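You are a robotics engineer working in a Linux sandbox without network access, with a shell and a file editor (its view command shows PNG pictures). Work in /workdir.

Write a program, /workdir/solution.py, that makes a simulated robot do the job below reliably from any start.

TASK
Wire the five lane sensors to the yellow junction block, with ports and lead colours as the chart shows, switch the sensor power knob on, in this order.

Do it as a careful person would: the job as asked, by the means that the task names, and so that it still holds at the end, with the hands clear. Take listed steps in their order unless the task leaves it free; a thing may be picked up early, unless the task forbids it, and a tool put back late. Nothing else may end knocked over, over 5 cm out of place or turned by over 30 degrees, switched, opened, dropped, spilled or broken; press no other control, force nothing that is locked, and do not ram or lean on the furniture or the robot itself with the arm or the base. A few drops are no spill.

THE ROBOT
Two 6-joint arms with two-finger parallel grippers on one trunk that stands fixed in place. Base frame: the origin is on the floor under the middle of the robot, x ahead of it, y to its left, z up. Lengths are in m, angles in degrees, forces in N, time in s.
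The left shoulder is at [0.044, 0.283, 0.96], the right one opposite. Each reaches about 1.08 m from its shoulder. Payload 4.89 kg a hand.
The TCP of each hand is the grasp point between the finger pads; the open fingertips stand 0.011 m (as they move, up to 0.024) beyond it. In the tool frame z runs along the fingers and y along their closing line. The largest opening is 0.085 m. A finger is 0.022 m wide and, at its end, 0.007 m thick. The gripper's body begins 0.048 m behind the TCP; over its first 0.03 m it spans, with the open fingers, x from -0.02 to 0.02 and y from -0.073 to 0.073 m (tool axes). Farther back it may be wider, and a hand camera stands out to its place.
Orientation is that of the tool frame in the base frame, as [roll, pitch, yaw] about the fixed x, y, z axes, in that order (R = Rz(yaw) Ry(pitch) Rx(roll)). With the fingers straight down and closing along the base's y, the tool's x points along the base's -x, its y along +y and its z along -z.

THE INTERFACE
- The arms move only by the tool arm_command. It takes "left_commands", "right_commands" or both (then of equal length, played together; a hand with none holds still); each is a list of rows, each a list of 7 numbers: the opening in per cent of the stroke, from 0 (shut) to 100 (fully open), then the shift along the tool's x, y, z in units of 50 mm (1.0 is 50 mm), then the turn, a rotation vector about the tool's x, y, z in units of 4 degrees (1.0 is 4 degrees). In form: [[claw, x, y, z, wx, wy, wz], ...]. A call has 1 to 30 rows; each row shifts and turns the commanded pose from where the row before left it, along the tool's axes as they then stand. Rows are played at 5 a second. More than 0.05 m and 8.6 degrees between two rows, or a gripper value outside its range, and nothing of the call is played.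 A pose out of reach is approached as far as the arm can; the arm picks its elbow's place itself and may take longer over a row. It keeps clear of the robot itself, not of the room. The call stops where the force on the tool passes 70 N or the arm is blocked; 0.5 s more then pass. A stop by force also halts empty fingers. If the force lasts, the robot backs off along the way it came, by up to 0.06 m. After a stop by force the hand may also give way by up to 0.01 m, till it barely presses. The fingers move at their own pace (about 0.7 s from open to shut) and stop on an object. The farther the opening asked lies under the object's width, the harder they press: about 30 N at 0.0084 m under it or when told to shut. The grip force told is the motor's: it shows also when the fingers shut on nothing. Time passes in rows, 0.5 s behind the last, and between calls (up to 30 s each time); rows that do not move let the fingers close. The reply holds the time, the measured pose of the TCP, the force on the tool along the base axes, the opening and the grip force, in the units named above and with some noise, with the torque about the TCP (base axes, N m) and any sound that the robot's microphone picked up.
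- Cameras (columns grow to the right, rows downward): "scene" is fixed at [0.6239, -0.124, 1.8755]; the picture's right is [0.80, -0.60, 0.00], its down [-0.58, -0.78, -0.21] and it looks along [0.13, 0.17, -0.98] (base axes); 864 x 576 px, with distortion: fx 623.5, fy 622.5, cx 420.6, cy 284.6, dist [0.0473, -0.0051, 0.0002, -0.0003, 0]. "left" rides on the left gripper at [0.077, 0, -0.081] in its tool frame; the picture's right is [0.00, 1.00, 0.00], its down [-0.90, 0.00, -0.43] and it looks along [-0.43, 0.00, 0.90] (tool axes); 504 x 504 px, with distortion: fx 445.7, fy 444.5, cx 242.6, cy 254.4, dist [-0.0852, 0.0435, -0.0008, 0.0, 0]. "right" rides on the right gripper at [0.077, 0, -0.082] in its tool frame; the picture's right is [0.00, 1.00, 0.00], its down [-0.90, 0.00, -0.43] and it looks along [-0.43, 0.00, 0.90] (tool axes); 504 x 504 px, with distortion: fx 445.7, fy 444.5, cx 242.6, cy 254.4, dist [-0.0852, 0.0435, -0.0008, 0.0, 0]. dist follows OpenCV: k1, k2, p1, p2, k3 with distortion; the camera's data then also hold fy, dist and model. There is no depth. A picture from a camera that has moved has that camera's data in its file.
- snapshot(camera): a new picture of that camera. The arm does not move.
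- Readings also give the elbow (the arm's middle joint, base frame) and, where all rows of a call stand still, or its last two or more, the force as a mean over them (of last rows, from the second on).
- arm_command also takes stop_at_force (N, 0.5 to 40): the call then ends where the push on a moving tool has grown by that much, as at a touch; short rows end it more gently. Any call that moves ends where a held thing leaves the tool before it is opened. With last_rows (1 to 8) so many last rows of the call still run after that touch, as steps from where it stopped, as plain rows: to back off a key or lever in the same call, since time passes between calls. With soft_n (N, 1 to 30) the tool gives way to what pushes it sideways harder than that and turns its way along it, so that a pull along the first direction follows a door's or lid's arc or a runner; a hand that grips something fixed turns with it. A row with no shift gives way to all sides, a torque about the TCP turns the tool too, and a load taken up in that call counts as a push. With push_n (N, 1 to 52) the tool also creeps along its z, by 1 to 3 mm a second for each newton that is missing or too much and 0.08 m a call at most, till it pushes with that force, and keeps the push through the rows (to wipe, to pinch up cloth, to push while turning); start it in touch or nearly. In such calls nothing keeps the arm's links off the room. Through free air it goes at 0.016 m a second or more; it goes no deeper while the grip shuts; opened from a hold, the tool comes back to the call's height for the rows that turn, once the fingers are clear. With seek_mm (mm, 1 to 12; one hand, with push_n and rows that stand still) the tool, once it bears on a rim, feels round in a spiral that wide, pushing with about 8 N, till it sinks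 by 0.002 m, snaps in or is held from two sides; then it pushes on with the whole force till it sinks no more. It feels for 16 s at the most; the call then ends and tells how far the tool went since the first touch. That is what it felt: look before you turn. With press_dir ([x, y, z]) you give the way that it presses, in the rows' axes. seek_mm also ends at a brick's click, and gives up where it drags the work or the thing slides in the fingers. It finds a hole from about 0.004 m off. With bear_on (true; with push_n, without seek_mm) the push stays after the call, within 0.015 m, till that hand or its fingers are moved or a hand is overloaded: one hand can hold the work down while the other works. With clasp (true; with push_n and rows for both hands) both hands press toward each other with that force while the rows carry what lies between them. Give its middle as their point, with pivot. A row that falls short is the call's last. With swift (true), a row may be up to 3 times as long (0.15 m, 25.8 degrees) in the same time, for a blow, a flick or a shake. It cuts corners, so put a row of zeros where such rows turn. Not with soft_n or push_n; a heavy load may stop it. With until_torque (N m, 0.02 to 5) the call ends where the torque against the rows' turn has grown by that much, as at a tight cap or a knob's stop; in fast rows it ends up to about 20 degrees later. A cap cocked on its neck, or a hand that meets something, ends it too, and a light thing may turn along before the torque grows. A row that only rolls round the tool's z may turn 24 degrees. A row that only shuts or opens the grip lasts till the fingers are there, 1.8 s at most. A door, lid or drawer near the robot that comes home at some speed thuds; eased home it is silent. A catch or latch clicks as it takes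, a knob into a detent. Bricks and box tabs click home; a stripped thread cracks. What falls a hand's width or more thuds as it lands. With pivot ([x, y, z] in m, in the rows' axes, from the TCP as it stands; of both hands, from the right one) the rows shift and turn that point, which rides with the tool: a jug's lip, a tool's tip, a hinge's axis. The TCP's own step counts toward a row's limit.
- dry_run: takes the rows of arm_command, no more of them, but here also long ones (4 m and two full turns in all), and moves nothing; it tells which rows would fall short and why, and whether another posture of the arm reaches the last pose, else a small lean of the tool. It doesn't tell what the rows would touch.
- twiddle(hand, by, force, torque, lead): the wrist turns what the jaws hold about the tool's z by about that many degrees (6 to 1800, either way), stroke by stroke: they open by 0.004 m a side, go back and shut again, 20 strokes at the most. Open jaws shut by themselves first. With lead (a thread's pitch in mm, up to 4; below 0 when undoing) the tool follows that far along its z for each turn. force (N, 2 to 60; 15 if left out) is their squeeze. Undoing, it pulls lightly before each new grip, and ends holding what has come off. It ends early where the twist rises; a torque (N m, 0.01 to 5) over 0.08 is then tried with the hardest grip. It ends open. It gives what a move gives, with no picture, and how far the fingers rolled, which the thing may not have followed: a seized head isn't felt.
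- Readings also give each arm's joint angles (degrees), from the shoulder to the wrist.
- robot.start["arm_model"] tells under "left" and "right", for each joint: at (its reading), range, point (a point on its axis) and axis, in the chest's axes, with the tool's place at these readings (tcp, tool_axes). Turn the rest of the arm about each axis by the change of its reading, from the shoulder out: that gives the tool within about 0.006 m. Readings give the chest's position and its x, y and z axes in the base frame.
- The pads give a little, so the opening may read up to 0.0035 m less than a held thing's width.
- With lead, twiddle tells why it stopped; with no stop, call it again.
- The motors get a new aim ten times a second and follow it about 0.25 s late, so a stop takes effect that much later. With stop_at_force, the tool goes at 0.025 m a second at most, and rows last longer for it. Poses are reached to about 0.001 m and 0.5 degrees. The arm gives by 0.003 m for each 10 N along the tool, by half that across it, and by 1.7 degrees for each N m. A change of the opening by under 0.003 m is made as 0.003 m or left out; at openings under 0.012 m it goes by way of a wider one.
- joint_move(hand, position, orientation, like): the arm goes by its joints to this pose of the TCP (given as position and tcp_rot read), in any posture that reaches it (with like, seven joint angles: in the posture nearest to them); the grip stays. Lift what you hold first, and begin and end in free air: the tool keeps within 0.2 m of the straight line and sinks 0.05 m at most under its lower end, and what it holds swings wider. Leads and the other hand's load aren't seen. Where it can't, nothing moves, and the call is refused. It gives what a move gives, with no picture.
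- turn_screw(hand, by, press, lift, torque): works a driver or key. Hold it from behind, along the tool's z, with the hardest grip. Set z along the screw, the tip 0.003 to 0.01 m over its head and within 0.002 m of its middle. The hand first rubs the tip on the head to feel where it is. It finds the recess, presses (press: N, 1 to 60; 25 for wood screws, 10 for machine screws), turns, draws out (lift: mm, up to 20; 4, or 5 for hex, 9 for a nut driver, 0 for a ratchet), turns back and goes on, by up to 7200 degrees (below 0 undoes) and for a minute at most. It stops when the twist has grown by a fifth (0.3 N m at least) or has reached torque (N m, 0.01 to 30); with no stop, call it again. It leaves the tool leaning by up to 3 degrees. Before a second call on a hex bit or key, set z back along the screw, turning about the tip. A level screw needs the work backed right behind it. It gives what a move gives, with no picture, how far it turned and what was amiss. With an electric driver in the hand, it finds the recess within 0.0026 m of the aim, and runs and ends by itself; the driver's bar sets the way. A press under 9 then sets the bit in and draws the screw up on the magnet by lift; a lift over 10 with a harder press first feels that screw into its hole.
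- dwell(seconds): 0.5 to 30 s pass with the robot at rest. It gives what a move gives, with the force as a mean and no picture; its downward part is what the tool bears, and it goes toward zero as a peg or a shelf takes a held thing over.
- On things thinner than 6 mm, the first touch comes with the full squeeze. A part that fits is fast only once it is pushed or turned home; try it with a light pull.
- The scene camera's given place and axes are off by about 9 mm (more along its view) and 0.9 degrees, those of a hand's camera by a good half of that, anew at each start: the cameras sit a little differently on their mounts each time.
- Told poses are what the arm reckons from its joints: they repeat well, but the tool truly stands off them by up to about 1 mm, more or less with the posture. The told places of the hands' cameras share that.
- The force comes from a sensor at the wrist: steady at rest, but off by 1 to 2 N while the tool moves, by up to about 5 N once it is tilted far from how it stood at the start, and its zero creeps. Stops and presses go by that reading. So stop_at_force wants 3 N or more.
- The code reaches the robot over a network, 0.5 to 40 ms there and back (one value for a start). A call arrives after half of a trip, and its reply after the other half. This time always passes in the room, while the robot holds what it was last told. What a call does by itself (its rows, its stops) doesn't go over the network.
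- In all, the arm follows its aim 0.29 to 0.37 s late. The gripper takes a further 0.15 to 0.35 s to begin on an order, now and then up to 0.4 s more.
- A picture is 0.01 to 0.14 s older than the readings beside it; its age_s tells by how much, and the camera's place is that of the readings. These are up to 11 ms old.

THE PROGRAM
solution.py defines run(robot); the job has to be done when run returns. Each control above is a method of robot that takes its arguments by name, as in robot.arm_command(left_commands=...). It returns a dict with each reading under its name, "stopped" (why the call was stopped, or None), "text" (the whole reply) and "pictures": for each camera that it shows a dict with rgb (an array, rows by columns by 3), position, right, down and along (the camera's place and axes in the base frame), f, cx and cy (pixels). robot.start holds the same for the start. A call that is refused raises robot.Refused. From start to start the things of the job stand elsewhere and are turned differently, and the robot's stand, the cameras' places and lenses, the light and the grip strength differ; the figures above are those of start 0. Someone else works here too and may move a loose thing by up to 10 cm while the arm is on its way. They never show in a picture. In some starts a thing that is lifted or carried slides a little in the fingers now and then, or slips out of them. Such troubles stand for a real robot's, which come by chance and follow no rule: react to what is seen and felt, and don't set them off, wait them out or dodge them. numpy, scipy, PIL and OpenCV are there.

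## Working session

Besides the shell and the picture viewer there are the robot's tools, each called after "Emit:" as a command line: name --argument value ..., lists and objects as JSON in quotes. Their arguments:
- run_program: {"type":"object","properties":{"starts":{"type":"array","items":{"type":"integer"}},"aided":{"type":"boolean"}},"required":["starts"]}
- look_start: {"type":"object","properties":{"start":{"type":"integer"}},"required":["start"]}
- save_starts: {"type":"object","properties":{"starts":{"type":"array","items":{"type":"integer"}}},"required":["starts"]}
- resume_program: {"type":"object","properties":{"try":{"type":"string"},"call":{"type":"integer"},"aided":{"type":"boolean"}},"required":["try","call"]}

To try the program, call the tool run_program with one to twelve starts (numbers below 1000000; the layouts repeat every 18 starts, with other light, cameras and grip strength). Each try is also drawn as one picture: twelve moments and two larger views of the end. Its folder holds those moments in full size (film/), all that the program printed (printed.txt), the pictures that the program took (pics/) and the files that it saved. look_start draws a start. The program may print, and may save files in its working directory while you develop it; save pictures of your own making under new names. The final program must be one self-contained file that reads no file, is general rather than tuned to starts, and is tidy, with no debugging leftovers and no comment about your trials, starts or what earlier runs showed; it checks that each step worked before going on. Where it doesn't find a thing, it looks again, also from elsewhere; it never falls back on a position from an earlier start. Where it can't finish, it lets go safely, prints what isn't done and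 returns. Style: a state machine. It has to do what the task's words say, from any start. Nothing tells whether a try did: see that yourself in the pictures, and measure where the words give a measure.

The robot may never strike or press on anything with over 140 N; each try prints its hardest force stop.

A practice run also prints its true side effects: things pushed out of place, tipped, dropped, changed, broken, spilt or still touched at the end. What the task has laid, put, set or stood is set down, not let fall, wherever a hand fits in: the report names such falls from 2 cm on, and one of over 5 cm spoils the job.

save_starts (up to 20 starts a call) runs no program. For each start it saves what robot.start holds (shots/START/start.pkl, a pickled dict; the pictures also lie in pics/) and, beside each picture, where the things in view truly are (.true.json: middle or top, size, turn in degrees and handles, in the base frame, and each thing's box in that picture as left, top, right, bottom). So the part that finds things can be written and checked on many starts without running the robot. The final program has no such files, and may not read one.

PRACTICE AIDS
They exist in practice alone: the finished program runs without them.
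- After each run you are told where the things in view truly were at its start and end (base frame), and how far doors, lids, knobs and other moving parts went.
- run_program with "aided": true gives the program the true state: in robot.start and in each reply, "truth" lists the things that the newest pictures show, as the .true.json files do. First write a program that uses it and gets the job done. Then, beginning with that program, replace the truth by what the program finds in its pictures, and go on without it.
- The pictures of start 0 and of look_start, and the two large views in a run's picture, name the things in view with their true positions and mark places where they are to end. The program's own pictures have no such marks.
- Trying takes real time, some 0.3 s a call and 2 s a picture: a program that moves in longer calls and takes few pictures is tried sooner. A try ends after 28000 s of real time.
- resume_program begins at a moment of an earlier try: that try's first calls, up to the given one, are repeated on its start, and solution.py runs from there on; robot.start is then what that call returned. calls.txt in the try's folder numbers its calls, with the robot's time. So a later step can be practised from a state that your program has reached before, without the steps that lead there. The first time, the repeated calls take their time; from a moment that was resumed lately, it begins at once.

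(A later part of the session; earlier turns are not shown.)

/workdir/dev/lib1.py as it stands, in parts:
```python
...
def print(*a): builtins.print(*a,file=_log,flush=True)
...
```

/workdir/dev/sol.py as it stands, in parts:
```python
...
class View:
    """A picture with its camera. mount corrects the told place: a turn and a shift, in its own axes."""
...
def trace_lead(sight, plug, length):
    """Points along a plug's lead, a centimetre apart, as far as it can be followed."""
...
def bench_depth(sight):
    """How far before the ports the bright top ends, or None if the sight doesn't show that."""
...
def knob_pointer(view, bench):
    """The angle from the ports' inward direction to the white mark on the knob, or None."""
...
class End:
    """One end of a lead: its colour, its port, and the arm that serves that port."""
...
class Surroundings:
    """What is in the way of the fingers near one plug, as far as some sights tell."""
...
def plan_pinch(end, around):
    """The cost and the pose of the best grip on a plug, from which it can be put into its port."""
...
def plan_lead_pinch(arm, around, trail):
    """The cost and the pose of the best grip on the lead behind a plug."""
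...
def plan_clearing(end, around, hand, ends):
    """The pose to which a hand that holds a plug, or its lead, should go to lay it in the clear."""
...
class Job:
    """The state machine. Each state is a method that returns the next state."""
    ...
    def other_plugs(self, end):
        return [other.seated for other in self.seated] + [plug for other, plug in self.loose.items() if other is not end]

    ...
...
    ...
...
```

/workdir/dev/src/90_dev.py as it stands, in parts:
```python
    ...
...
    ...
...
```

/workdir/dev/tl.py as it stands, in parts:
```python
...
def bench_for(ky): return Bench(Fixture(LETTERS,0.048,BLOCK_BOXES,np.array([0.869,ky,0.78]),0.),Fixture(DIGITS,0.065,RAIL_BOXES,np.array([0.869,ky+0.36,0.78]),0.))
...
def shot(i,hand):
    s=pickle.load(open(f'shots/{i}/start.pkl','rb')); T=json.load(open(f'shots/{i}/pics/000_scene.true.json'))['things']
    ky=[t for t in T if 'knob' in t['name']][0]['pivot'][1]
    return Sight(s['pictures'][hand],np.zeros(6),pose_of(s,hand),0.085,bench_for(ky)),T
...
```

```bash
    # ------------------------------------------------------------------------------ finding the next plug

    def survey(self):
        """Overlook the bench with both hands and note where the loose plugs lie."""
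        if self.link.take_sound("pop") or not self.open_ends:
            return State.VERIFY
        if self.tries[State.SURVEY] > 45:
            return self.fail("too many tries were needed")
        for arm in (self.left, self.right):
            if arm.pose.point[2] < self.bench.height + 0.37 or arm.pose.lean > 5.0:
                self.stand_by(arm)
        self.sights = [arm.look(self.bench) for arm in (self.left, self.right)]
        if self.tries[State.SURVEY] == 1:
            depths = [depth for depth in map(bench_depth, self.sights) if depth]
            self.bench = replace(self.bench, depth=min(depths, default=self.bench.depth))
        self.note_plugs()
        return State.CHOOSE if self.loose else State.SEARCH

    def loose_plugs(self, sight, colour):
        seated = [end.seated.middle - sight.origin for end in self.seated if end.colour == colour]
        return [plug for plug in find_plugs(sight, colour)
                if all(np.linalg.norm(np.cross(middle, unit(plug.middle - sight.origin))) > 0.012 for middle in seated)]

    def note_plugs(self):
        """Give each open end the loose plug of its colour that suits it best."""
        self.loose = {}
        for colour in COLOURS:
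            ends, plugs = [end for end in self.open_ends if end.colour == colour], []
            found = [plug for sight in self.sights if ends for plug in self.loose_plugs(sight, colour)]
            for plug in sorted(found, key=lambda plug: -plug.score):
                if len(plugs) < len(ends) and all(np.linalg.norm(plug.middle - other.middle) > 0.04 for other in plugs):
                    plugs.append(plug)
            if plugs:
                ways = [[np.sum((plug.middle - end.fixture.middle) ** 2) for plug in plugs] for end in ends]
                self.loose.update((ends[row], plugs[column]) for row, column in zip(*linear_sum_assignment(ways)))

    def search(self):
        """Look for missing plugs from nearer and from other sides."""
        for arm in dict.fromkeys(end.arm for end in self.open_ends):
            fixture, outwards = (self.bench.rail, 1.0) if arm is self.left else (self.bench.block, -1.0)
            for depth, aside, lean in ((0.08, 0.1, -10), (0.08, -0.12, -10), (0.2, 0.3, 0), (0.3, 0.1, 25), (0.3, -0.15, 25), (0.0, 0.3, 0)):
                target = fixture.to_base(np.array([-depth, outwards * aside, 0.0]))
                sight = self.view(arm, target, 0.33, yaw=fixture.yaw, lean=lean, above_middle=5.0)
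                if sight is not None:
                    self.sights.append(sight)
                    self.note_plugs()
                    if self.loose:
                        self.stand_by(arm)
                        return State.CHOOSE
            self.stand_by(arm)
        if self.tries[State.SEARCH] > 2:
            return self.fail("a plug wasn't found")
        return State.VERIFY

    def choose(self):
        """Take the plug that is easiest to grip and whose lead will be least in the way."""
        def cost(end):
            around = Surroundings(self.loose[end], self.sights, self.other_plugs(end))
            covered = sum(end.covers(plug) for other, plug in self.loose.items() if other is not end)
            outer = abs((end.seated.front - (self.bench.block.middle + self.bench.rail.middle) / 2) @ end.fixture.axes[:, 1])
            return min(plan_pinch(end, around)[0], 15.0) / 5.0 + 6.0 * covered + 15.0 * outer + 3.0 * self.hindered[end]

        self.end = min(self.loose, key=cost)
        self.tries[self.end] += 1
        return State.EXAMINE if self.tries[self.end] <= 12 else self.fail(f"{self.end} didn't succeed")

    def examine(self):
        """Look closely at the chosen plug and at what lies around it, and settle on a grip."""
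        arm, end = self.arm, self.end
        plug, above = self.look_from_above(self.loose[end])
        if plug is None:
            self.hindered[end] += 1
            return State.SURVEY
        sights = [above]
        self.around = Surroundings(plug, sights, self.other_plugs(end))
        cost, self.hand = plan_pinch(end, self.around)
        if self.hand is not None and self.around.crowding(self.hand, PLUG_OPENING + 0.008):
            for roll in (38.0, -38.0):
                sight = self.view(arm, plug.middle, 0.22, yaw=arm.pose.yaw, lean=0.0, roll=roll, above_middle=10.0)
                sights += [sight] if sight else []
            plug = raise_plug(plug, above, sights) if len(sights) > 1 else plug
            self.around = Surroundings(plug, sights, self.other_plugs(end))
            cost, self.hand = plan_pinch(end, self.around)
        if cost < HARDEST_GRIP and self.hindered[end] < 4:
            return State.PINCH
        self.hindered[end] += 1
        return State.DRAW_CLEAR if self.hindered[end] > 1 or self.hand is None or len(self.loose) == 1 else State.SURVEY

    def look_from_above(self, plug):
        """The plug as a close look shows it, and that sight; the look follows a plug that has moved."""
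        arm = self.arm
        arm.opening = 0.06
        for _ in range(3):
            yaw = float(np.clip(plug.yaw, -135.0, 135.0))
            attitudes = ({"yaw": yaw, "lean": -5.0, "roll": roll, "above_middle": 14.0} for roll in (0.0, 12.0, -12.0, 25.0, -25.0))
            sight = next(filter(None, (self.view(arm, plug.middle, 0.24, **attitude) for attitude in attitudes)), None)
            found = self.loose_plugs(sight, plug.colour) if sight else []
            if not found:
                break
            expected, plug = plug, max(found, key=lambda seen: seen.score - 2.0 * np.linalg.norm(seen.middle - plug.middle))
            if np.linalg.norm(plug.middle - expected.middle) < 0.035:
                self.loose[self.end] = plug
                return plug, sight
        return None, None

    # ------------------------------------------------------------------------------ plugging it in

    def hover(self, pose, opening):
        self.arm.opening = opening
        return self.travel(self.arm, pose.shifted(-HOVER * pose.axes[:, 2]))

    def descend(self, pose):
        """Lower the open fingers to the pose; tell whether they got down."""
        self.arm.go(pose.shifted(-0.008 * pose.axes[:, 2]), step=0.005, guard=4.0, tolerance=0.0015)
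        if np.linalg.norm(self.arm.pose.point - pose.point) < 0.011:
            self.arm.go(pose, step=0.003, guard=4.0)
        return np.linalg.norm(self.arm.pose.point - pose.point) < 0.0018

    def pinch(self):
        """Check the plug once more from just above it, then grip it."""
        arm, end = self.arm, self.end
        self.hover(self.hand, PLUG_OPENING)
        sights = [*self.around.sights, arm.look(self.bench)]
        plug = raise_plug(self.around.plug, sights[0], sights)
        if min(plug.score, fit_plug(plug, sights[-1:], FIXED).score) < LEAST_SCORE:
            self.hindered[end] += 1
            return State.SURVEY
        self.around = Surroundings(plug, sights, self.other_plugs(end))
        cost, self.hand = plan_pinch(end, self.around)
        if cost >= HARDEST_GRIP:
            self.hindered[end] += 1
            return State.SURVEY
        arm.go(self.hand.shifted(-HOVER * self.hand.axes[:, 2]), step=0.02)
        if self.descend(self.hand):
            self.held = in_hand(plug, arm.pose)
            arm.grip(0.0)
            self.held.front[1] = self.held.axis[1] = 0.0
            if self.holds_plug():
                return State.CARRY if self.firmly_held() else State.LAY_DOWN
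        self.hindered[end] += 2
        arm.grip(PLUG_OPENING)
        self.back_off(arm, HOVER)
        return State.SURVEY

    def holds_plug(self):
        return 0.012 < self.arm.gap < 0.0162

    def firmly_held(self):
        """Whether the plug sits deep and straight enough between the pads to be pushed home."""
        lean = np.degrees(np.arctan2(self.held.axis[2], -self.held.axis[0]))
        along = -self.held.front @ self.held.axis
        return -self.held.at(along)[2] > 0.0014 and -0.031 < along < -0.0145 and -6.0 < lean < 35.0

    def check_hold(self):
        """Look at the held plug and note a slide; tell whether it is still there."""
        pose = self.arm.pose
        seen = fit_plug(in_base(self.held, pose), [self.arm.look(self.bench)], GRIPPED)
        marks = np.array([BODY_BACK, TIP_END])
        if seen.score > 0.6 and np.linalg.norm(in_hand(seen, pose).at(marks) - self.held.at(marks), axis=1).max() > 0.003:
            self.held = in_hand(seen, pose)
        return self.holds_plug()

    def carrying_poses(self, goal):
        """From here to the goal: away from the fixtures, up, and across above the seated leads."""
        start = self.arm.pose

        def carried(pose, height):
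            middle = in_base(self.held, pose).middle
            outwards = max(CARRY_DISTANCE - self.bench.in_front(middle), 0.0) * self.bench.outwards
            return pose.shifted(outwards + (self.bench.height + height - middle[2]) * UP)

        return [start.shifted(-0.012 * start.axes[:, 2]), carried(start, CARRY_HEIGHT), carried(goal, CARRY_HEIGHT)]

    def carry(self):
        seating = self.end.seating_pose(self.held)
        if seating is None:
            return State.LAY_DOWN
        arrived = self.arm.go(*self.carrying_poses(seating), step=0.005, guard=6.0)
        if not self.check_hold():
            return self.lost()
        if arrived and self.firmly_held():
            return State.INSERT
        self.hindered[self.end] += 1
        return State.LAY_DOWN

    def lost(self):
        self.held = None
        self.let_go(self.arm)
        return State.SURVEY

    def insert(self):
        """Set the tip before the port, feel for the hole and push till the plug snaps in."""
        arm, inwards = self.arm, self.end.seated.axis
        for miss in (0.0, 0.003, -0.003):
            seating = self.end.seating_pose(self.held)
            if seating is None or not self.firmly_held():
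                break
            before = seating.shifted(miss * UP - (TIP_END + 0.004) * inwards)
            arm.go(before.shifted(0.012 * UP - 0.008 * inwards), before, step=0.005, guard=6.0, tolerance=0.0015)
            if self.holds_plug() and np.linalg.norm(arm.pose.point - before.point) < 0.004:
                self.link.take_sound("snap")
                arm.press(inwards)
                if self.link.take_sound("snap") or (arm.pose.point - seating.point) @ inwards > -0.002:
                    self.held = None
                    self.let_go(arm)
                    return State.INSPECT
            if self.holds_plug():
                arm.go(arm.pose.shifted(-0.015 * inwards), *self.carrying_poses(seating)[2:], step=0.005, guard=12.0)
            if not self.check_hold():
                return self.lost()
        self.hindered[self.end] += 1
        return State.LAY_DOWN

    def standing_out(self, end, sight):
        """How far the plug stands out of its port, or None if the sight doesn't show it there."""
        plug = fit_plug(replace(end.seated, front=end.seated.at(-0.002)), [sight], SOCKETED)
        return float((end.seated.front - plug.front) @ end.seated.axis) if plug.score > 0.4 else None

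    def look_at_port(self, end):
        """How far the plug stands out, from the first of several looks that shows it, or None."""
        for lean, roll in ((0.0, 0.0), (0.0, 18.0), (0.0, -18.0), (12.0, 25.0), (12.0, -25.0)):
            sight = self.view(end.arm, end.seated.middle, 0.24, yaw=end.fixture.yaw, lean=lean, roll=roll, above_middle=12.0)
            distance = self.standing_out(end, sight) if sight else None
            if distance is not None:
                return distance
        return None

    def judge(self, end, distance):
        """Note whether the end is seated; tell whether it only wants another push."""
        self.seated.discard(end)
        if distance is not None and distance < HOME:
            self.seated.add(end)
        return distance is not None and distance >= HOME

    def inspect(self):
        self.arm.opening = 0.06
        if self.judge(self.end, self.look_at_port(self.end)):
            return State.RESEAT
        self.hindered[self.end] = 0
        return State.SURVEY

    def reseat(self):
        """Grip a plug that hangs in its port and push it home."""
        arm, end = self.arm, self.end
        self.tries[end] += 1
        if self.tries[end] > 12:
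            return self.fail(f"{end} doesn't go home")
        plug = fit_plug(end.seated, [arm.look(self.bench)], SOCKETED)
        hand = Pose(np.zeros(3), end.fixture.yaw, 12.0)
        self.held = in_hand(plug, hand.shifted(plug.at(-0.0215) + 0.005 * hand.axes[:, 2]))
        pose = end.seating_pose(self.held).shifted(plug.front - end.seated.front)
        self.hover(pose, PLUG_OPENING + 0.003)
        if self.descend(pose):
            arm.grip(0.0)
            if self.holds_plug():
                arm.press(end.seated.axis)
        self.held = None
        self.let_go(arm)
        return State.INSPECT

    # ------------------------------------------------------------------------------ making room

    def lay_down(self):
        """Put the held plug on a clear spot, to take it anew."""
        arm, bench = self.arm, self.bench
        plug = in_base(self.held, arm.pose)
        pitch = np.degrees(np.arcsin(plug.axis[2]))
        level = replace(arm.pose, lean=arm.pose.lean - pitch, roll=0.0)
        low = level.shifted((bench.height + BODY_RADIUS - in_base(self.held, level).middle[2]) * UP)
        around = Surroundings(in_base(self.held, low), self.sights, self.other_plugs(self.end))
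        goal = plan_clearing(self.end, around, low, [end for end in self.ends if end is not self.end]) or low
        if arm.go(*self.carrying_poses(goal), step=0.005, guard=6.0):
            arm.go(goal.shifted(0.001 * UP), step=0.005, guard=4.0)
        elif self.holds_plug():
            arm.go(replace(arm.pose, point=bench.on_top(arm.pose.point, 0.005)), step=0.005, guard=4.0)
        return self.lost()

    def draw_clear(self):
        """Pinch the lead behind a plug that the fingers can't get at, and draw the plug to a clear spot."""
        arm, end = self.arm, self.end
        self.hindered[end] = 0
        plug = self.around.plug
        behind = self.view(arm, plug.at(-0.1), 0.26, yaw=float(np.clip(plug.yaw, -135.0, 135.0)), lean=-8.0, above_middle=10.0)
        sights = [*([behind] if behind else []), *self.around.sights]
        around = Surroundings(plug, sights, self.other_plugs(end))
        cost, hand = plan_lead_pinch(arm, around, trace_lead(sights[0], plug, 0.22))
        if hand is None:
            self.hindered[end] = 2
            return State.SURVEY
        self.hover(hand, LEAD_OPENING)
        if self.descend(hand):
            arm.grip(0.0)
            around = Surroundings(plug, self.sights, self.other_plugs(end))
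            goal = plan_clearing(end, around, hand, [other for other in self.ends if other is not end])
            if goal and 0.0005 < arm.gap < 0.006:
                arm.go(hand.shifted(0.02 * UP), goal.shifted(0.02 * UP), goal.shifted(0.004 * UP), step=0.005, guard=5.0)
        return self.lost()

    # ------------------------------------------------------------------------------ finishing

    def verify(self):
        """See that every plug that was put in is still home."""
        if self.tries[State.VERIFY] > 12:
            return self.fail("the plugs don't stay in")
        for arm in (self.left, self.right):
            self.stand_by(self.right if arm is self.left else self.left)
            for end in sorted((end for end in self.ends if end in self.seated and end.arm is arm), key=lambda end: end.name):
                if self.judge(end, self.look_at_port(end)):
                    self.end = end
                    return State.RESEAT
        return State.SURVEY if self.open_ends else State.SWITCH_ON

    def switch_on(self):
        """Turn the knob till its mark points to ON."""
        arm, bench = self.right, self.bench
        arm.opening = 0.06
        sight = self.view(arm, bench.knob, 0.2, yaw=bench.block.yaw + 20.0, lean=15.0, above_middle=5.0)
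        pointer = knob_pointer(sight, bench) if sight else None
        clicked = self.link.take_sound("click")
        if clicked if pointer is None else abs(pointer) < (20.0 if clicked else 4.0):
            self.powered = True
            return State.PARK
        if self.tries[State.SWITCH_ON] > 4:
            return self.fail("the knob didn't go to ON")
        start = 90.0 if pointer is None or pointer > 75.0 else pointer
        for lean in (25.0, 30.0, 35.0, 40.0):
            point = bench.knob - (0.015 - (lean - 25.0) / 10000.0) * UP
            poses = [Pose(point, bench.block.yaw + angle, lean) for angle in (start, -2.0)]
            if all(arm.reaches(pose, 0.005) for pose in poses):
                break
        arm.opening = 0.03
        self.travel(arm, poses[0].shifted(0.04 * UP))
        if arm.go(poses[0], step=0.005, guard=5.0, tolerance=0.0015):
            arm.grip(0.0)
            if 0.008 < arm.gap < 0.016:
                arm.go(poses[1], step=0.002)
        arm.grip(0.03)
        arm.go(arm.pose.shifted(0.04 * UP), step=0.015)
        return State.SWITCH_ON

    def give_up(self):
        if self.held is not None:
            self.lay_down()
        return State.PARK

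    def park(self):
        for arm in (self.left, self.right):
            if self.bench is not None:
                self.stand_by(arm)
        return State.DONE


def run(robot):
    Job(robot).run()
E
python - <<'E'
p='/workdir/dev/src/10_base.py'; s=open(p).read()
s=s.replace('''import itertools
from dataclasses import dataclass, field, replace
''','''import itertools
import re
from collections import Counter
from dataclasses import dataclass, replace
from enum import Enum, auto
''')
s=s.replace('''LEAST_SCORE = 0.45
''','''GRIPPED = np.array([0.004, 0.002, 0.004, 3.0, 10.0])
SOCKETED = np.array([0.01, 0.001, 0.0002, 1.0, 0.5])
FIXED = np.array([0.0002, 0.0002, 0.0002, 0.3, 0.3])
LEAST_SCORE = 0.45
''')
s=s.replace('''CAMERA_TILT = 25.5
''','''CAMERA_TILT = 25.5
STILL = [[0.0] * 6]

# How the hands work.
PLUG_OPENING, LEAD_OPENING = 0.0215, 0.014
FIRM_DEPTH = 0.002
HARDEST_GRIP = 16.0
HOVER = 0.05
TRAVEL_HEIGHT = 0.135
CARRY_HEIGHT, CARRY_DISTANCE = 0.055, 0.09
HOME = 0.0025
''')
open(p,'w').write(s)
E
cat > dev/src/90_dev.py <<'E'


# ---- development hooks
import pickle as _pk, builtins as _bi, time as _tm, traceback as _tb
np.set_printoptions(suppress=True, precision=1, linewidth=200)
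_log = open('log.txt', 'w'); _G = {'n': 0, 'job': None, 'state': '', 'truth': None}
def _L(*a): _bi.print(f"{_G['job'].link.readings['clock']:.0f}", *[str(x).replace('np.float64', '') for x in a], file=_log, flush=True)
def _ps(p): return 'None' if p is None else f"({(p.point*1000).round(1)} y{p.yaw:.0f} l{p.lean:.0f} r{p.roll:.0f})"
def _pl(p): return 'None' if p is None else f"<{p.colour} {(p.at(-0.0175)*1000).round(1)} y{p.yaw:.0f} p{np.degrees(np.arcsin(np.clip(p.axis[2],-1,1))):.0f} s{p.score:.2f}>"
def _wrap(o, n, after):
    f = getattr(o, n) if not isinstance(o, dict) else o[n]
    def g(*a, **k):
        r = f(*a, **k); after(r, *a, **k); return r
    if isinstance(o, dict): o[n] = g
    else: setattr(o, n, g)
def _st(n):
    f = getattr(Job, n)
    def g(self):
        _G['job'] = self; _G['state'] = n
        _L('==', n.upper(), f"{self.end.colour} {self.end.name} h{self.hindered[self.end]}" if self.end and n not in ('survey', 'choose', 'verify', 'switch_on', 'park', 'search') else '', f"call {_G.get('calls',0)}")
        return f(self)
    setattr(Job, n, g)
for _s in State:
    if _s is not State.DONE: _st(_s.name.lower())
def _cmd(r, self, **k):
    _G['calls'] = _G.get('calls', 0) + 1
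    side = 'left' if 'left_commands' in k else 'right'; arm = getattr(_G['job'], side)
    h = self.readings.pop('heard', None)
    if r or h or 'push_n' in k: _L('    !', side, _ps(arm.pose), 'F', arm.reading('wrist_force'), 'gap', arm.gap, h, (r or '')[:110])
Link_command = Link.command
_wrap(Link, 'command', _cmd)
def _pic(self, camera):
    rep = self.robot.snapshot(camera=camera); pic = rep['pictures'][camera]; _G['n'] += 1; _G['calls'] = _G.get('calls', 0) + 1
    j = _G['job']; arm = getattr(j, camera, None); name = f"p{_G['n']:03d}_{_G['state']}_{camera}"
    d = {'pic': pic, 'truth': rep.get('truth'), 'seated': [(e.colour, e.name) for e in j.seated]}
    if arm: d.update(mount=arm.mount, pose=(arm.pose.point, arm.pose.yaw, arm.pose.lean, arm.pose.roll), gap=arm.gap)
    if j.bench: d['bench'] = (j.bench.block.middle, j.bench.block.yaw, j.bench.rail.middle, j.bench.rail.yaw, j.bench.depth)
    ok, d['jpg'] = cv2.imencode('.png', pic['rgb']); d['pic'] = {k: v for k, v in pic.items() if k != 'rgb'}
    _pk.dump(d, open(name + '.pkl', 'wb')); _G['truth'] = rep.get('truth'); _G['last'] = name
    _L('    pic', name)
    return pic
Link.picture = _pic
def _tr(p):
    T = [np.array(t['centre']) for t in (_G['truth'] or []) if p is not None and t['name'] == p.colour + ' plug']
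    return '' if not T else f"err {min(((p.at(-0.0175)-t)*1000 for t in T), key=np.linalg.norm).round(1)}"
_wrap(Arm, 'go', lambda r, s, *p, **k: None if r else _L('    go failed', s.side, _ps(s.pose), '->', _ps(p[-1]), k))
_wrap(Arm, 'grip', lambda r, s, o: _L('    grip', round(o, 4), 'gap', s.gap, 'f', s.reading('grasp_force'), s.reading('wrist_force')) if o == 0 else None)
_wrap(Job, 'measure', lambda r, s, arm, *a: _L('  measured', None if r is None else ((r.middle*1000).round(1), round(r.yaw, 2)), np.degrees(arm.mount[:3]), arm.mount[3:]*1000))
_wrap(Job, 'note_plugs', lambda r, s: _L('  loose', f"depth {s.bench.depth:.3f}", [f"{e.name}:{e.colour[:3]} {(p.middle[:2]*1000).round().astype(int)} y{p.yaw:.0f} s{p.score:.2f}" for e, p in s.loose.items()], 'MISSING' if len(s.loose) < len(s.open_ends) else '', [e.name for e in s.open_ends if e not in s.loose]))
_wrap(Job, 'look_from_above', lambda r, s, p: _L('  above', _pl(r[0]), _tr(r[0])))
_wrap(Job, 'descend', lambda r, s, p: _L('  descend', r, (s.arm.pose.point-p.point)*1000, s.arm.reading('wrist_force')))
_wrap(Job, 'standing_out', lambda r, s, e, v: _L('  out', e.colour, e.name, None if r is None else round(r*1000, 1)))
def _hl(h): return f"along {-h.front@h.axis*1000:.1f} depth {-h.at(-h.front@h.axis)[2]*1000:.1f} y {h.at(-.02)[1]*1000:.1f} lean {np.degrees(np.arctan2(h.axis[2],-h.axis[0])):.0f}"
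_ch = Job.check_hold
def _chk(self):
    before = self.held; r = _ch(self)
    _L('  hold', r, 'gap', self.arm.gap, '| was', _hl(before), '| seen', _hl(in_hand(_G['fit'], self.arm.pose)), f"s{_G['fit'].score:.2f}", 'SLID' if self.held is not before else '', _tr(in_base(self.held, self.arm.pose)))
    return r
Job.check_hold = _chk
_wrap(globals(), 'fit_plug', lambda r, *a: _G.__setitem__('fit', r))
_wrap(globals(), 'raise_plug', lambda r, *a: _L('  raised', _pl(r), _tr(r)))
_wrap(globals(), 'plan_pinch', lambda r, e, a: _L('  pinch plan' if _G['state'] != 'choose' else '    option', e.name, round(r[0], 1), _ps(r[1]), '' if r[1] is None else _hl(in_hand(a.plug, r[1])) + f" crowd {a.crowding(r[1], PLUG_OPENING)}") if _G['state'] != 'choose' or r[0] > 3 else None)
_wrap(globals(), 'plan_lead_pinch', lambda r, arm, a, t: _L('  lead plan', len(t), round(r[0], 1), _ps(r[1])))
_wrap(globals(), 'plan_clearing', lambda r, e, a, h, x: _L('  clearing', _ps(h), '->', _ps(r)))
_wrap(globals(), 'knob_pointer', lambda r, *a: _L('  pointer', r))
_wrap(globals(), 'read_chart', lambda r, *a: _L('  chart', r))
def run(robot):
    try: Job(robot).run()
    except Exception:
        _log.write(_tb.format_exc()); _log.flush(); raise
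    _L('END', f"cpu {_tm.process_time():.0f}")
E
cat > dev/build.sh <<'E'
#!/bin/sh
cd /workdir/dev; cat src/[1-8]*.py > sol.py
if [ "$1" = dev ]; then cat sol.py src/90_dev.py > ../solution.py; fi
if [ "$1" = final ]; then cp sol.py ../solution.py; fi
E
sh dev/build.sh dev; python -m pyflakes dev/sol.py 2>&1 | head; wc -l dev/sol.py; cd dev; python - <<'E'
from tl import *
s,T=shot(0,'right'); print(bench_depth(s))
st=pickle.load(open('../shots/0/start.pkl','rb')) if False else None
E
```

```text
python3.13: No module named pyflakes
1506 dev/sol.pyTraceback (most recent call last):
  File "<stdin>", line 2, in <module>
  File "/workdir/dev/tl.py", line 9, in shot
    s=pickle.load(open(f'shots/{i}/start.pkl','rb')); T=json.load(open(f'shots/{i}/pics/000_scene.true.json'))['things']
                  ~~~~^^^^^^^^^^^^^^^^^^^^^^^^^^^^^
FileNotFoundError: [Errno 2] No such file or directory: 'shots/0/start.pkl'
```

```bash
cd /workdir; wc -l dev/src/*; cat > dev/t5.py <<'E'
from tl import *
import time
np.set_printoptions(suppress=True,precision=3)
class R: pass
for i in (0,4,9):
    r=R(); r.start=pickle.load(open(f'shots/{i}/start.pkl','rb'))
    j=Job(r); print(j.left.span,j.left.offset,j.left.wrist,j.left.length,j.right.offset,j.right.base)
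    j.sights=[shot(i,h)[0] for h in ('left','right')]; j.bench=j.sights[0].bench
    print([bench_depth(s) for s in j.sights]); j.bench=replace(j.bench,depth=0.3)
    for s in j.sights: s.bench=j.bench
    for c,(a,b) in {'red':('1','C'),'yellow':('2','E'),'grey':('3','A'),'blue':('4','F'),'green':('5','B')}.items(): j.ends+=[End(c,j.bench.rail,a,j.left),End(c,j.bench.block,b,j.right)]
    t=time.time(); j.note_plugs(); j.choose(); print(j.end,time.time()-t)
    for e,p in j.loose.items():
        t=time.time(); a=Surroundings(p,j.sights,j.other_plugs(e)); c,h=plan_pinch(e,a)
        tr=trace_lead(j.sights[e.arm is j.right],p,0.22); c2,h2=plan_lead_pinch(e.arm,a,tr); g=h2 and plan_clearing(e,a,h2,[o for o in j.ends if o is not e])
        print(e.name,p.middle,round(c,1),h and (h.lean,h.roll,round(h.point[2],4)),len(tr),round(c2,1),g and (g.point-h2.point),round(time.time()-t,1))
d=pickle.load(open('runs/005_start11/k3.pkl','rb')); print(knob_pointer(View(d['pic']),bench_for(-0.125)))
d=pickle.load(open('runs/003_start0/right0.pkl','rb')); print(knob_pointer(View(d['pic'],np.load('dev/mount_003_start0_right.npy')),bench_for(-0.075)))
E
python dev/t5.py | sed 's/np.float64//g'
```

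```text
  214 dev/src/10_base.py
  193 dev/src/20_view.py
   90 dev/src/30_chart.py
  231 dev/src/40_sight.py
  109 dev/src/50_arm.py
  144 dev/src/60_plan.py
  525 dev/src/70_job.py
   71 dev/src/90_dev.py
 1577 total
0.8169839660223241 -0.13399318772429974 0.10000663 0.24208321999999996 0.13393953652744742 [ 0.06 -0.42  0.96]
[0.30600000000000016, 0.29400000000000015]
the green lead at sensor 5 0.8064994812011719
1 [0.643 0.479 0.747] 0.0 ((7.964488165097441), 0.0, (0.7425)) 22 0.7 [ 0.   -0.04  0.  ] 0.5
C [ 0.674 -0.217  0.747] 7.4 ((8.022515229936758), 20.0, (0.748)) 22 0.7 [-0.02 -0.04  0.  ] 0.8
2 [0.591 0.434 0.747] 0.0 ((7.966047785844407), 0.0, (0.7425)) 22 0.7 [0.08 0.1  0.  ] 0.5
E [ 0.62  -0.238  0.747] 0.0 ((8.00081524614609), 0.0, (0.7425)) 22 0.7 [ 0.   -0.04  0.  ] 0.5
5 [0.74  0.378 0.747] 0.0 ((7.994824543582272), 0.0, (0.7425)) 22 0.7 [0.04 0.02 0.  ] 0.6
B [ 0.744 -0.317  0.747] 0.0 ((7.986930581011757), 0.0, (0.7425)) 22 0.7 [0.   0.04 0.  ] 0.5
4 [0.699 0.44  0.747] 0.0 ((7.950202375680387), 0.0, (0.7425)) 22 0.7 [0.04 0.02 0.  ] 0.5
F [ 0.708 -0.232  0.747] 3.0 ((-0.008740134175186803), 14.0, (0.7452)) 22 4.0 [ 0.   -0.04  0.  ] 0.7
3 [0.818 0.483 0.748] 0.0 ((8.131690804763002), 0.0, (0.7426)) 22 4.0 [-0.04  0.    0.  ] 0.5
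A [ 0.849 -0.191  0.747] inf None 22 inf None 0.3
0.8170441711028968 -0.13403043930667993 0.099991 0.24206838 0.13397056117415823 [ 0.06 -0.42  0.96]
[0.29800000000000015, 0.30000000000000016]
the green lead at sensor 5 0.7957150936126709
1 [0.656 0.511 0.747] 0.0 ((7.912571999711112), 0.0, (0.7425)) 22 0.7 [ 0.   -0.04  0.  ] 0.5
C [ 0.612 -0.181  0.747] 0.0 ((7.994785809236075), 0.0, (0.7425)) 22 0.7 [0.02 0.04 0.  ] 0.4
E [ 0.598 -0.089  0.748] 101.5 ((8.000543207672157), 8.0, (0.7451)) 22 5.6 [0.08 0.02 0.  ] 0.8
5 [0.8   0.449 0.747] 0.0 ((8.008734192478771), 0.0, (0.7425)) 22 0.7 [-0.06 -0.08  0.  ] 0.5
B [ 0.809 -0.242  0.747] 0.0 ((7.970007187802816), 0.0, (0.7425)) 22 0.7 [-0.04  0.    0.  ] 0.5
4 [0.712 0.56  0.747] 3.0 ((-0.017746488587705223), -14.0, (0.7452)) 22 0.7 [ 0.   -0.04  0.  ] 0.6
F [ 0.683 -0.109  0.747] 0.0 ((7.993927550072577), 0.0, (0.7425)) 22 0.7 [0.04 0.   0.  ] 0.5
3 [0.762 0.587 0.747] 0.0 ((7.99468416658555), 0.0, (0.7425)) 2 inf None 0.0
A [ 0.848 -0.074  0.747] inf None 22 4.0 [-0.06 -0.02  0.  ] 0.6
0.8170483893373566 -0.1338922169256295 0.10003973 0.2419896 0.13410595442703993 [ 0.06 -0.42  0.96]
[0.29400000000000015, 0.29800000000000015]
the green lead at sensor 5 1.0093870162963867
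1 [0.621 0.349 0.747] 0.0 ((7.985020134620281), 0.0, (0.7425)) 22 0.7 [ 0.   -0.04  0.  ] 0.4
C [ 0.606 -0.348  0.747] 0.0 ((8.017514155195265), 0.0, (0.7425)) 22 0.7 [0.04 0.   0.  ] 0.5
2 [0.717 0.211 0.747] 38.3 ((0.023901139125902346), -20.0, (0.748)) 22 5.6 [-0.06  0.02  0.  ] 0.8
E [ 0.675 -0.447  0.747] 0.0 ((7.977773162956757), 0.0, (0.7425)) 11 0.7 [0.   0.04 0.  ] 0.4
5 [0.751 0.253 0.747] 0.0 ((7.99905489712745), 0.0, (0.7425)) 22 2.8 [0.02 0.04 0.  ] 0.5
B [ 0.843 -0.412  0.747] 0.0 ((7.941619723622787), 0.0, (0.7425)) 22 0.7 [-0.06  0.    0.  ] 0.4
4 [0.663 0.374 0.747] 0.0 ((7.967845894393263), 0.0, (0.7425)) 22 0.7 [0.04 0.   0.  ] 0.5
F [ 0.701 -0.298  0.747] 0.0 ((8.029511300636326), 0.0, (0.7425)) 22 5.6 [ 0.04 -0.02  0.  ] 0.5
3 [0.818 0.31  0.748] 1.2 ((-0.09758703772429889), 0.0, (0.7439)) 22 4.0 [-0.04  0.06  0.  ] 0.5
A [ 0.797 -0.328  0.747] 86.1 ((15.895569921678613), 0.0, (0.7427)) 22 2.1 [-0.04 -0.02  0.  ] 0.8
-10.0
74.0
```

Emit:
run_program --starts '[0,16,12]' --aided true

```text
start 0: the program ran to its end; ended at 862 s after 355 calls; force stops 0; side effects: none; picture: runs/007_start0/film.png
truly, at the start (base frame, m): yellow lead middle [0.608, 0.093, 0.743]; yellow plug middle [0.598, 0.436, 0.747], turned 7.0 degrees; yellow plug middle [0.618, -0.249, 0.747], turned 6.0 degrees; red lead middle [0.66, 0.127, 0.743]; red plug middle [0.649, 0.481, 0.747], turned 5.0 degrees; red plug middle [0.671, -0.227, 0.747], turned 4.0 degrees; blue lead middle [0.704, 0.1, 0.743]; blue plug middle [0.705, 0.442, 0.747], turned 10.0 degrees; blue plug middle [0.705, -0.242, 0.747], turned 3.0 degrees; green lead middle [0.743, 0.027, 0.743]; green plug middle [0.746, 0.381, 0.747], turned 172.0 degrees; green plug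 middle [0.742, -0.328, 0.747], turned 168.0 degrees; grey lead middle [0.833, 0.141, 0.743]; grey plug middle [0.822, 0.483, 0.747], turned 176.0 degrees; grey plug middle [0.845, -0.201, 0.747], turned 179.0 degrees; sensor power knob middle [0.918, -0.075, 0.829], turned to 0.0 degrees (shut 0.0, open 90.0)
truly, at the end (base frame, m): yellow lead middle [0.735, 0.11, 0.76]; yellow plug middle [0.853, 0.35, 0.78], turned -47.0 degrees; yellow plug middle [0.853, -0.147, 0.78], turned -118.0 degrees; red lead middle [0.714, 0.19, 0.755]; red plug middle [0.853, 0.415, 0.78], turned -86.0 degrees; red plug middle [0.853, -0.051, 0.78], turned -128.0 degrees; blue lead middle [0.728, 0.047, 0.76]; blue plug middle [0.853, 0.22, 0.78], turned -83.0 degrees; blue plug middle [0.853, -0.194, 0.78], turned -75.0 degrees; green lead middle [0.764, 0.046, 0.753]; green plug middle [0.853, 0.155, 0.78], turned -82.0 degrees; green plug middle [0.853, -0.003, 0.781], turned -67.0 degrees; grey lead middle [0.764, 0.115, 0.757]; grey plug middle [0.853, 0.285, 0.78], turned -88.0 degrees; grey plug middle [0.853, 0.045, 0.78], turned 90.0 degrees; sensor power knob middle [0.918, -0.075, 0.829], turned to 90.0 degrees (shut 0.0, open 90.0)
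truly, parts that move: sensor power knob turns from 0 (shut) to 90 (open) degrees: 0 at the start, 0 to 90 on the way, 90 at the end
All five sensors are wired and the power is on.

start 16: the program ran to its end; ended at 741 s after 301 calls; force stops 0; side effects: none; picture: runs/007_start16/film.png
truly, at the start (base frame, m): yellow lead middle [0.616, 0.122, 0.743]; yellow plug middle [0.616, 0.465, 0.747], turned 5.0 degrees; yellow plug middle [0.617, -0.22, 0.747], turned 4.0 degrees; red lead middle [0.656, 0.103, 0.743]; red plug middle [0.648, 0.458, 0.747], turned 5.0 degrees; red plug middle [0.665, -0.251, 0.747], turned 4.0 degrees; blue lead middle [0.688, -0.005, 0.743]; blue plug middle [0.689, 0.338, 0.747], turned 11.0 degrees; blue plug middle [0.689, -0.347, 0.747], turned 4.0 degrees; green lead middle [0.807, 0.032, 0.743]; green plug middle [0.818, 0.387, 0.747], turned 171.0 degrees; green plug middle [0.798, -0.322, 0.747], turned 167.0 degrees; grey lead middle [0.752, -0.007, 0.743]; grey plug middle [0.78, 0.335, 0.747], turned 170.0 degrees; grey plug middle [0.726, -0.348, 0.747], turned 172.0 degrees; sensor power knob middle [0.918, -0.075, 0.829], turned to 0.0 degrees (shut 0.0, open 90.0)
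truly, at the end (base frame, m): yellow lead middle [0.727, 0.1, 0.755]; yellow plug middle [0.853, 0.35, 0.78], turned -85.0 degrees; yellow plug middle [0.853, -0.147, 0.78], turned -35.0 degrees; red lead middle [0.708, 0.175, 0.756]; red plug middle [0.851, 0.415, 0.779], turned -58.0 degrees; red plug middle [0.853, -0.051, 0.781], turned 48.0 degrees; blue lead middle [0.718, 0.005, 0.754]; blue plug middle [0.853, 0.22, 0.78], turned -125.0 degrees; blue plug middle [0.853, -0.195, 0.781], turned -74.0 degrees; green lead middle [0.774, 0.068, 0.757]; green plug middle [0.853, 0.155, 0.78], turned -86.0 degrees; green plug middle [0.853, -0.003, 0.781], turned -39.0 degrees; grey lead middle [0.714, 0.098, 0.755]; grey plug middle [0.853, 0.285, 0.78], turned -85.0 degrees; grey plug middle [0.853, 0.045, 0.78], turned -90.0 degrees; sensor power knob middle [0.918, -0.075, 0.829], turned to 90.0 degrees (shut 0.0, open 90.0)
truly, parts that move: sensor power knob turns from 0 (shut) to 90 (open) degrees: 0 at the start, 0 to 90 on the way, 90 at the end
All five sensors are wired and the power is on.

start 12: the program ran to its end; ended at 726 s after 304 calls; force stops 0; side effects: none; picture: runs/007_start12/film.png
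truly, at the start (base frame, m): yellow lead middle [0.616, 0.165, 0.743]; yellow plug middle [0.616, 0.507, 0.747], turned 6.0 degrees; yellow plug middle [0.617, -0.178, 0.747], turned 5.0 degrees; red lead middle [0.655, 0.096, 0.743]; red plug middle [0.671, 0.45, 0.747], turned 1.0 degrees; red plug middle [0.641, -0.258, 0.747], turned 0.0 degrees; blue lead middle [0.711, 0.168, 0.743]; blue plug middle [0.71, 0.511, 0.747], turned 12.0 degrees; blue plug middle [0.714, -0.174, 0.747], turned 3.0 degrees; green lead middle [0.744, 0.15, 0.743]; green plug middle [0.745, 0.504, 0.747], turned 173.0 degrees; green plug middle [0.745, -0.204, 0.747], turned 169.0 degrees; grey lead middle [0.815, 0.092, 0.743]; grey plug middle [0.797, 0.434, 0.747], turned 177.0 degrees; grey plug middle [0.835, -0.25, 0.747], turned 180.0 degrees; sensor power knob middle [0.918, -0.025, 0.829], turned to 0.0 degrees (shut 0.0, open 90.0)
truly, at the end (base frame, m): yellow lead middle [0.728, 0.15, 0.761]; yellow plug middle [0.853, 0.4, 0.78], turned -76.0 degrees; yellow plug middle [0.853, -0.097, 0.781], turned -63.0 degrees; red lead middle [0.711, 0.221, 0.752]; red plug middle [0.853, 0.465, 0.78], turned 84.0 degrees; red plug middle [0.853, -0.001, 0.78], turned 154.0 degrees; blue lead middle [0.725, 0.102, 0.753]; blue plug middle [0.853, 0.27, 0.78], turned -83.0 degrees; blue plug middle [0.853, -0.145, 0.78], turned -95.0 degrees; green lead middle [0.766, 0.102, 0.753]; green plug middle [0.853, 0.205, 0.78], turned 60.0 degrees; green plug middle [0.853, 0.047, 0.78], turned -75.0 degrees; grey lead middle [0.709, 0.131, 0.751]; grey plug middle [0.853, 0.335, 0.78], turned 85.0 degrees; grey plug middle [0.842, 0.057, 0.748], turned -51.0 degrees; sensor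 power knob middle [0.918, -0.025, 0.829], turned to 0.0 degrees (shut 0.0, open 90.0)
truly, parts that move: sensor power knob turns from 0 (shut) to 90 (open) degrees: 0 at the start, 0 to 0 on the way, 0 at the end
Stopped: the grey lead at junction port A didn't succeed.
Not done: the grey lead at junction port A.
Not done: the power is not on.
```

```bash
cd /workdir; grep -v "pic p" runs/007_start0/log.txt | cut -c1-260 | head -90
```

```text
0 == LOCATE  call 0
16   measured (array([869.1, -75.1, 780. ]), (0.08)) [ 0.4 -0.7 -0.5] [ 1.9  1.  -0.1]
31   measured (array([868.8, 285.8, 781.3]), (0.15)) [ 0.2  0.1 -0.3] [-1.3  7.9  7.6]
31 == READ_CHART  call 23
35   chart {'red': ('1', 'C'), 'yellow': ('2', 'E'), 'grey': ('3', 'A'), 'blue': ('4', 'F'), 'green': ('5', 'B')}
35 == SURVEY  call 25
35   loose depth 0.294 ['1:red [649 476] y92 s0.85', 'C:red [ 671 -222] y-88 s0.84', '2:yel [598 430] y92 s0.87', 'E:yel [ 617 -243] y-88 s0.86', '5:gre [746 376] y90 s0.81', 'B:gre [ 741 -322] y-90 s0.81', '4:blu [705 437] y90 s0.84', 'F:blu [ 705 -237] y-90 
35 == CHOOSE  call 27
35     option A 7.4 ([ 843.5 -197.6  748.6] y-87 l8 r20) along -20.6 depth -0.5 y -0.0 lean 8 crowd 0
35 == EXAMINE green 5 h0 call 27
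41   above <green [745.4 381.5 748.2] y90 p0 s0.90> err [-0.6  0.5  1.2]
41   pinch plan 5 0.0 ([745.3 379.2 743.2] y90 l8 r0) along -19.8 depth 4.9 y -0.0 lean 8 crowd 0
41 == PINCH green 5 h0 call 29
44   raised <green [745.  381.7 748. ] y90 p-0 s0.90> err [-1.   0.7  1. ]
44   pinch plan 5 0.0 ([745.  379.4 743. ] y90 l8 r0) along -19.8 depth 4.9 y -0.0 lean 8 crowd 0
49   descend True [-0.5 -0.6 -0.4] [-0.2, 0.0, 0.4]
51     grip 0.0 gap 0.0147 f 30.3 [-0.1, -0.1, 0.6]
51 == CARRY green 5 h0 call 35
64   hold True gap 0.0151 | was along -20.4 depth 5.3 y 0.0 lean 8 | seen along -21.3 depth 3.7 y 0.7 lean 11 s0.96 SLID err [ 2.1  0.4 -1.2]
64 == INSERT green 5 h0 call 38
76     ! left ([851.3 154.6 775.2] y0 l7 r0) F [-2.5, 0.3, -0.7] gap 0.0147 snap stopped in row 8 (left hand): it sank and bears again, or is held from two sides; the commanded pose is now th
79 == INSPECT green 5 h0 call 42
81   out green 5 -1.2
81 == SURVEY  call 44
86   loose depth 0.294 ['1:red [649 476] y92 s0.85', 'C:red [ 671 -222] y-89 s0.84', '2:yel [598 430] y91 s0.87', 'E:yel [ 617 -243] y-89 s0.86', 'B:gre [ 746 -378] y-107 s0.79', '4:blu [705 437] y90 s0.84', 'F:blu [ 704 -237] y-90 s0.84', '3:gre [822 479] y93
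86 == CHOOSE  call 47
86     option A 7.4 ([ 843.5 -196.9  748.6] y-87 l8 r20) along -20.6 depth -0.5 y -0.0 lean 8 crowd 0
86 == EXAMINE green B h0 call 47
92   above <green [ 743.5 -383.4  748.2] y-107 p0 s0.89> err [-0.5  0.6  0.2]
92   pinch plan B 0.0 ([ 744.2 -381.2  743.2] y-107 l8 r0) along -19.8 depth 4.9 y 0.0 lean 8 crowd 0
92 == PINCH green B h0 call 49
94   raised <green [ 743.6 -384.   745.9] y-107 p-0 s0.89> err [-0.4 -0.  -2.1]
94   pinch plan B 0.7 ([ 744.3 -381.6  742.4] y-107 l8 r0) along -20.0 depth 3.5 y -0.0 lean 8 crowd 0
100   descend True [ 0.5 -0.4  0.8] [0.7, 0.0, -0.3]
102     grip 0.0 gap 0.0147 f 29.7 [1.2, 0.3, -0.8]
102 == CARRY green B h0 call 55
121   hold True gap 0.0147 | was along -19.8 depth 2.7 y 0.0 lean 8 | seen along -21.1 depth 2.7 y 0.1 lean 12 s0.93  err [ 0.  -0.3 -2.3]
121 == INSERT green B h0 call 59
131     ! right ([851.   -3.3 776.4] y-0 l3 r-1) F [-0.6, 0.2, -0.6] gap 0.0147 snap stopped in row 8 (right hand): it sank and bears again, or is held from two sides; the commanded pose is now t
134 == INSPECT green B h0 call 63
137   out green B -1.5
137 == SURVEY  call 65
141   loose depth 0.294 ['1:red [649 477] y92 s0.85', 'C:red [ 671 -222] y-88 s0.83', '2:yel [598 430] y91 s0.87', 'E:yel [ 618 -243] y-88 s0.86', '4:blu [705 437] y90 s0.84', 'F:blu [ 705 -237] y-90 s0.84', '3:gre [822 479] y93 s0.83', 'A:gre [ 844 -196] y-88
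141 == CHOOSE  call 68
141     option A 7.4 ([ 843.6 -197.5  748.6] y-88 l8 r20) along -20.6 depth -0.5 y -0.0 lean 8 crowd 0
141 == EXAMINE blue 4 h0 call 68
146   above <blue [704.5 443.1 748.2] y90 p0 s0.90> err [-0.5  0.1  0.2]
146   pinch plan 4 0.0 ([704.5 440.8 743.2] y90 l8 r0) along -19.8 depth 4.9 y -0.0 lean 8 crowd 0
146 == PINCH blue 4 h0 call 70
149   raised <blue [704.3 443.1 748.2] y90 p-1 s0.91> err [-0.7  0.1  0.2]
149   pinch plan 4 0.0 ([704.3 440.8 743.3] y90 l7 r0) along -19.8 depth 4.9 y 0.0 lean 8 crowd 0
154   descend True [-0.3  0.1 -0.2] [-0.4, 0.0, 0.7]
156     grip 0.0 gap 0.0147 f 30.2 [-0.2, -0.3, 0.6]
156 == CARRY blue 4 h0 call 76
169   hold True gap 0.0151 | was along -19.7 depth 5.1 y 0.0 lean 8 | seen along -20.1 depth 3.8 y 0.8 lean 11 s0.95 SLID err [ 1.   1.1 -0.8]
169 == INSERT blue 4 h0 call 79
181     ! left ([852.6 220.  775.9] y0 l5 r-0) F [-2.4, -0.3, 0.0] gap 0.0147 snap stopped in row 8 (left hand): it sank and bears again, or is held from two sides; the commanded pose is now th
185 == INSPECT blue 4 h0 call 83
187   out blue 4 -1.7
187 == SURVEY  call 85
191   loose depth 0.294 ['1:red [647 470] y84 s0.85', 'C:red [ 671 -222] y-88 s0.83', '2:yel [598 430] y91 s0.86', 'E:yel [ 618 -243] y-88 s0.86', 'F:blu [ 705 -237] y-94 s0.84', '3:gre [822 478] y93 s0.83', 'A:gre [ 844 -196] y-87 s0.76']  []
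191 == CHOOSE  call 88
191     option A 7.4 ([ 843.6 -197.7  748.6] y-87 l8 r20) along -20.6 depth -0.5 y -0.0 lean 8 crowd 0
191 == EXAMINE grey A h0 call 88
196   above <grey [ 843.6 -201.7  748.1] y-86 p0 s0.65> err [-1.4 -0.7  1.1]
196   pinch plan A 8.0 ([ 843.  -194.2  748.6] y-86 l8 r20) along -25.1 depth -0.5 y 0.0 lean 8 crowd 0
196 == PINCH grey A h0 call 90
200   raised <grey [ 844.  -202.3  746.6] y-86 p-7 s0.74> err [-1.  -1.3 -0.4]
200   pinch plan A 14.0 ([ 843.3 -194.8  747.9] y-86 l1 r20) along -25.1 depth -0.5 y -0.2 lean 8 crowd 6
206   descend True [-0.4  0.3  0.8] [1.2, -0.2, 0.0]
208     grip 0.0 gap 0.0 f 20.3 [-0.2, 1.1, 7.6]
213 == SURVEY  call 99
218   loose depth 0.294 ['1:red [647 470] y84 s0.85', 'C:red [ 671 -222] y-88 s0.84', '2:yel [598 430] y91 s0.87', 'E:yel [ 617 -243] y-88 s0.86', 'F:blu [ 705 -237] y-95 s0.84', '3:gre [822 478] y93 s0.83', 'A:gre [ 845 -197] y-87 s0.82']  []
218 == CHOOSE  call 102
218     option A 7.4 ([ 844.7 -198.5  748.6] y-87 l8 r20) along -20.6 depth -0.5 y -0.0 lean 8 crowd 0
218 == EXAMINE red C h0 call 102
223   above <red [ 670.8 -227.2  748.2] y-88 p0 s0.90> err [-0.2  0.8  0.2]
223   pinch plan C 0.0 ([ 670.8 -224.9  743.2] y-88 l8 r0) along -19.8 depth 4.9 y 0.0 lean 8 crowd 0
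223 == PINCH red C h0 call 104
225   raised <red [ 671.1 -227.6  746.7] y-88 p-0 s0.90> err [ 0.1  0.4 -1.3]
225   pinch plan C 0.5 ([ 671.  -224.5  741.7] y-88 l-0 r0) along -20.5 depth 5.0 y 0.0 lean 0 crowd 0
231   descend True [-0.9 -0.2  0.1] [0.4, 0.5, -0.6]
233     grip 0.0 gap 0.0147 f 30.2 [0.6, -0.2, -0.6]
233 == CARRY red C h0 call 110
245   hold True gap 0.0147 | was along -20.3 depth 4.9 y 0.0 lean -0 | seen along -22.1 depth 3.5 y 0.2 lean 2 s0.96 SLID err [ 1.4 -0.7 -2.7]
245 == INSERT red C h0 call 113
256     ! right ([850.5 -51.5 774.2] y0 l-2 r-1) F [-0.6, 0.4, -0.1] gap 0.0147 snap stopped in row 8 (right hand): it sank and bears again, or is held from two sides; the commanded pose is now t
260 == INSPECT red C h0 call 117
262   out red C -1.2
262 == SURVEY  call 119
```

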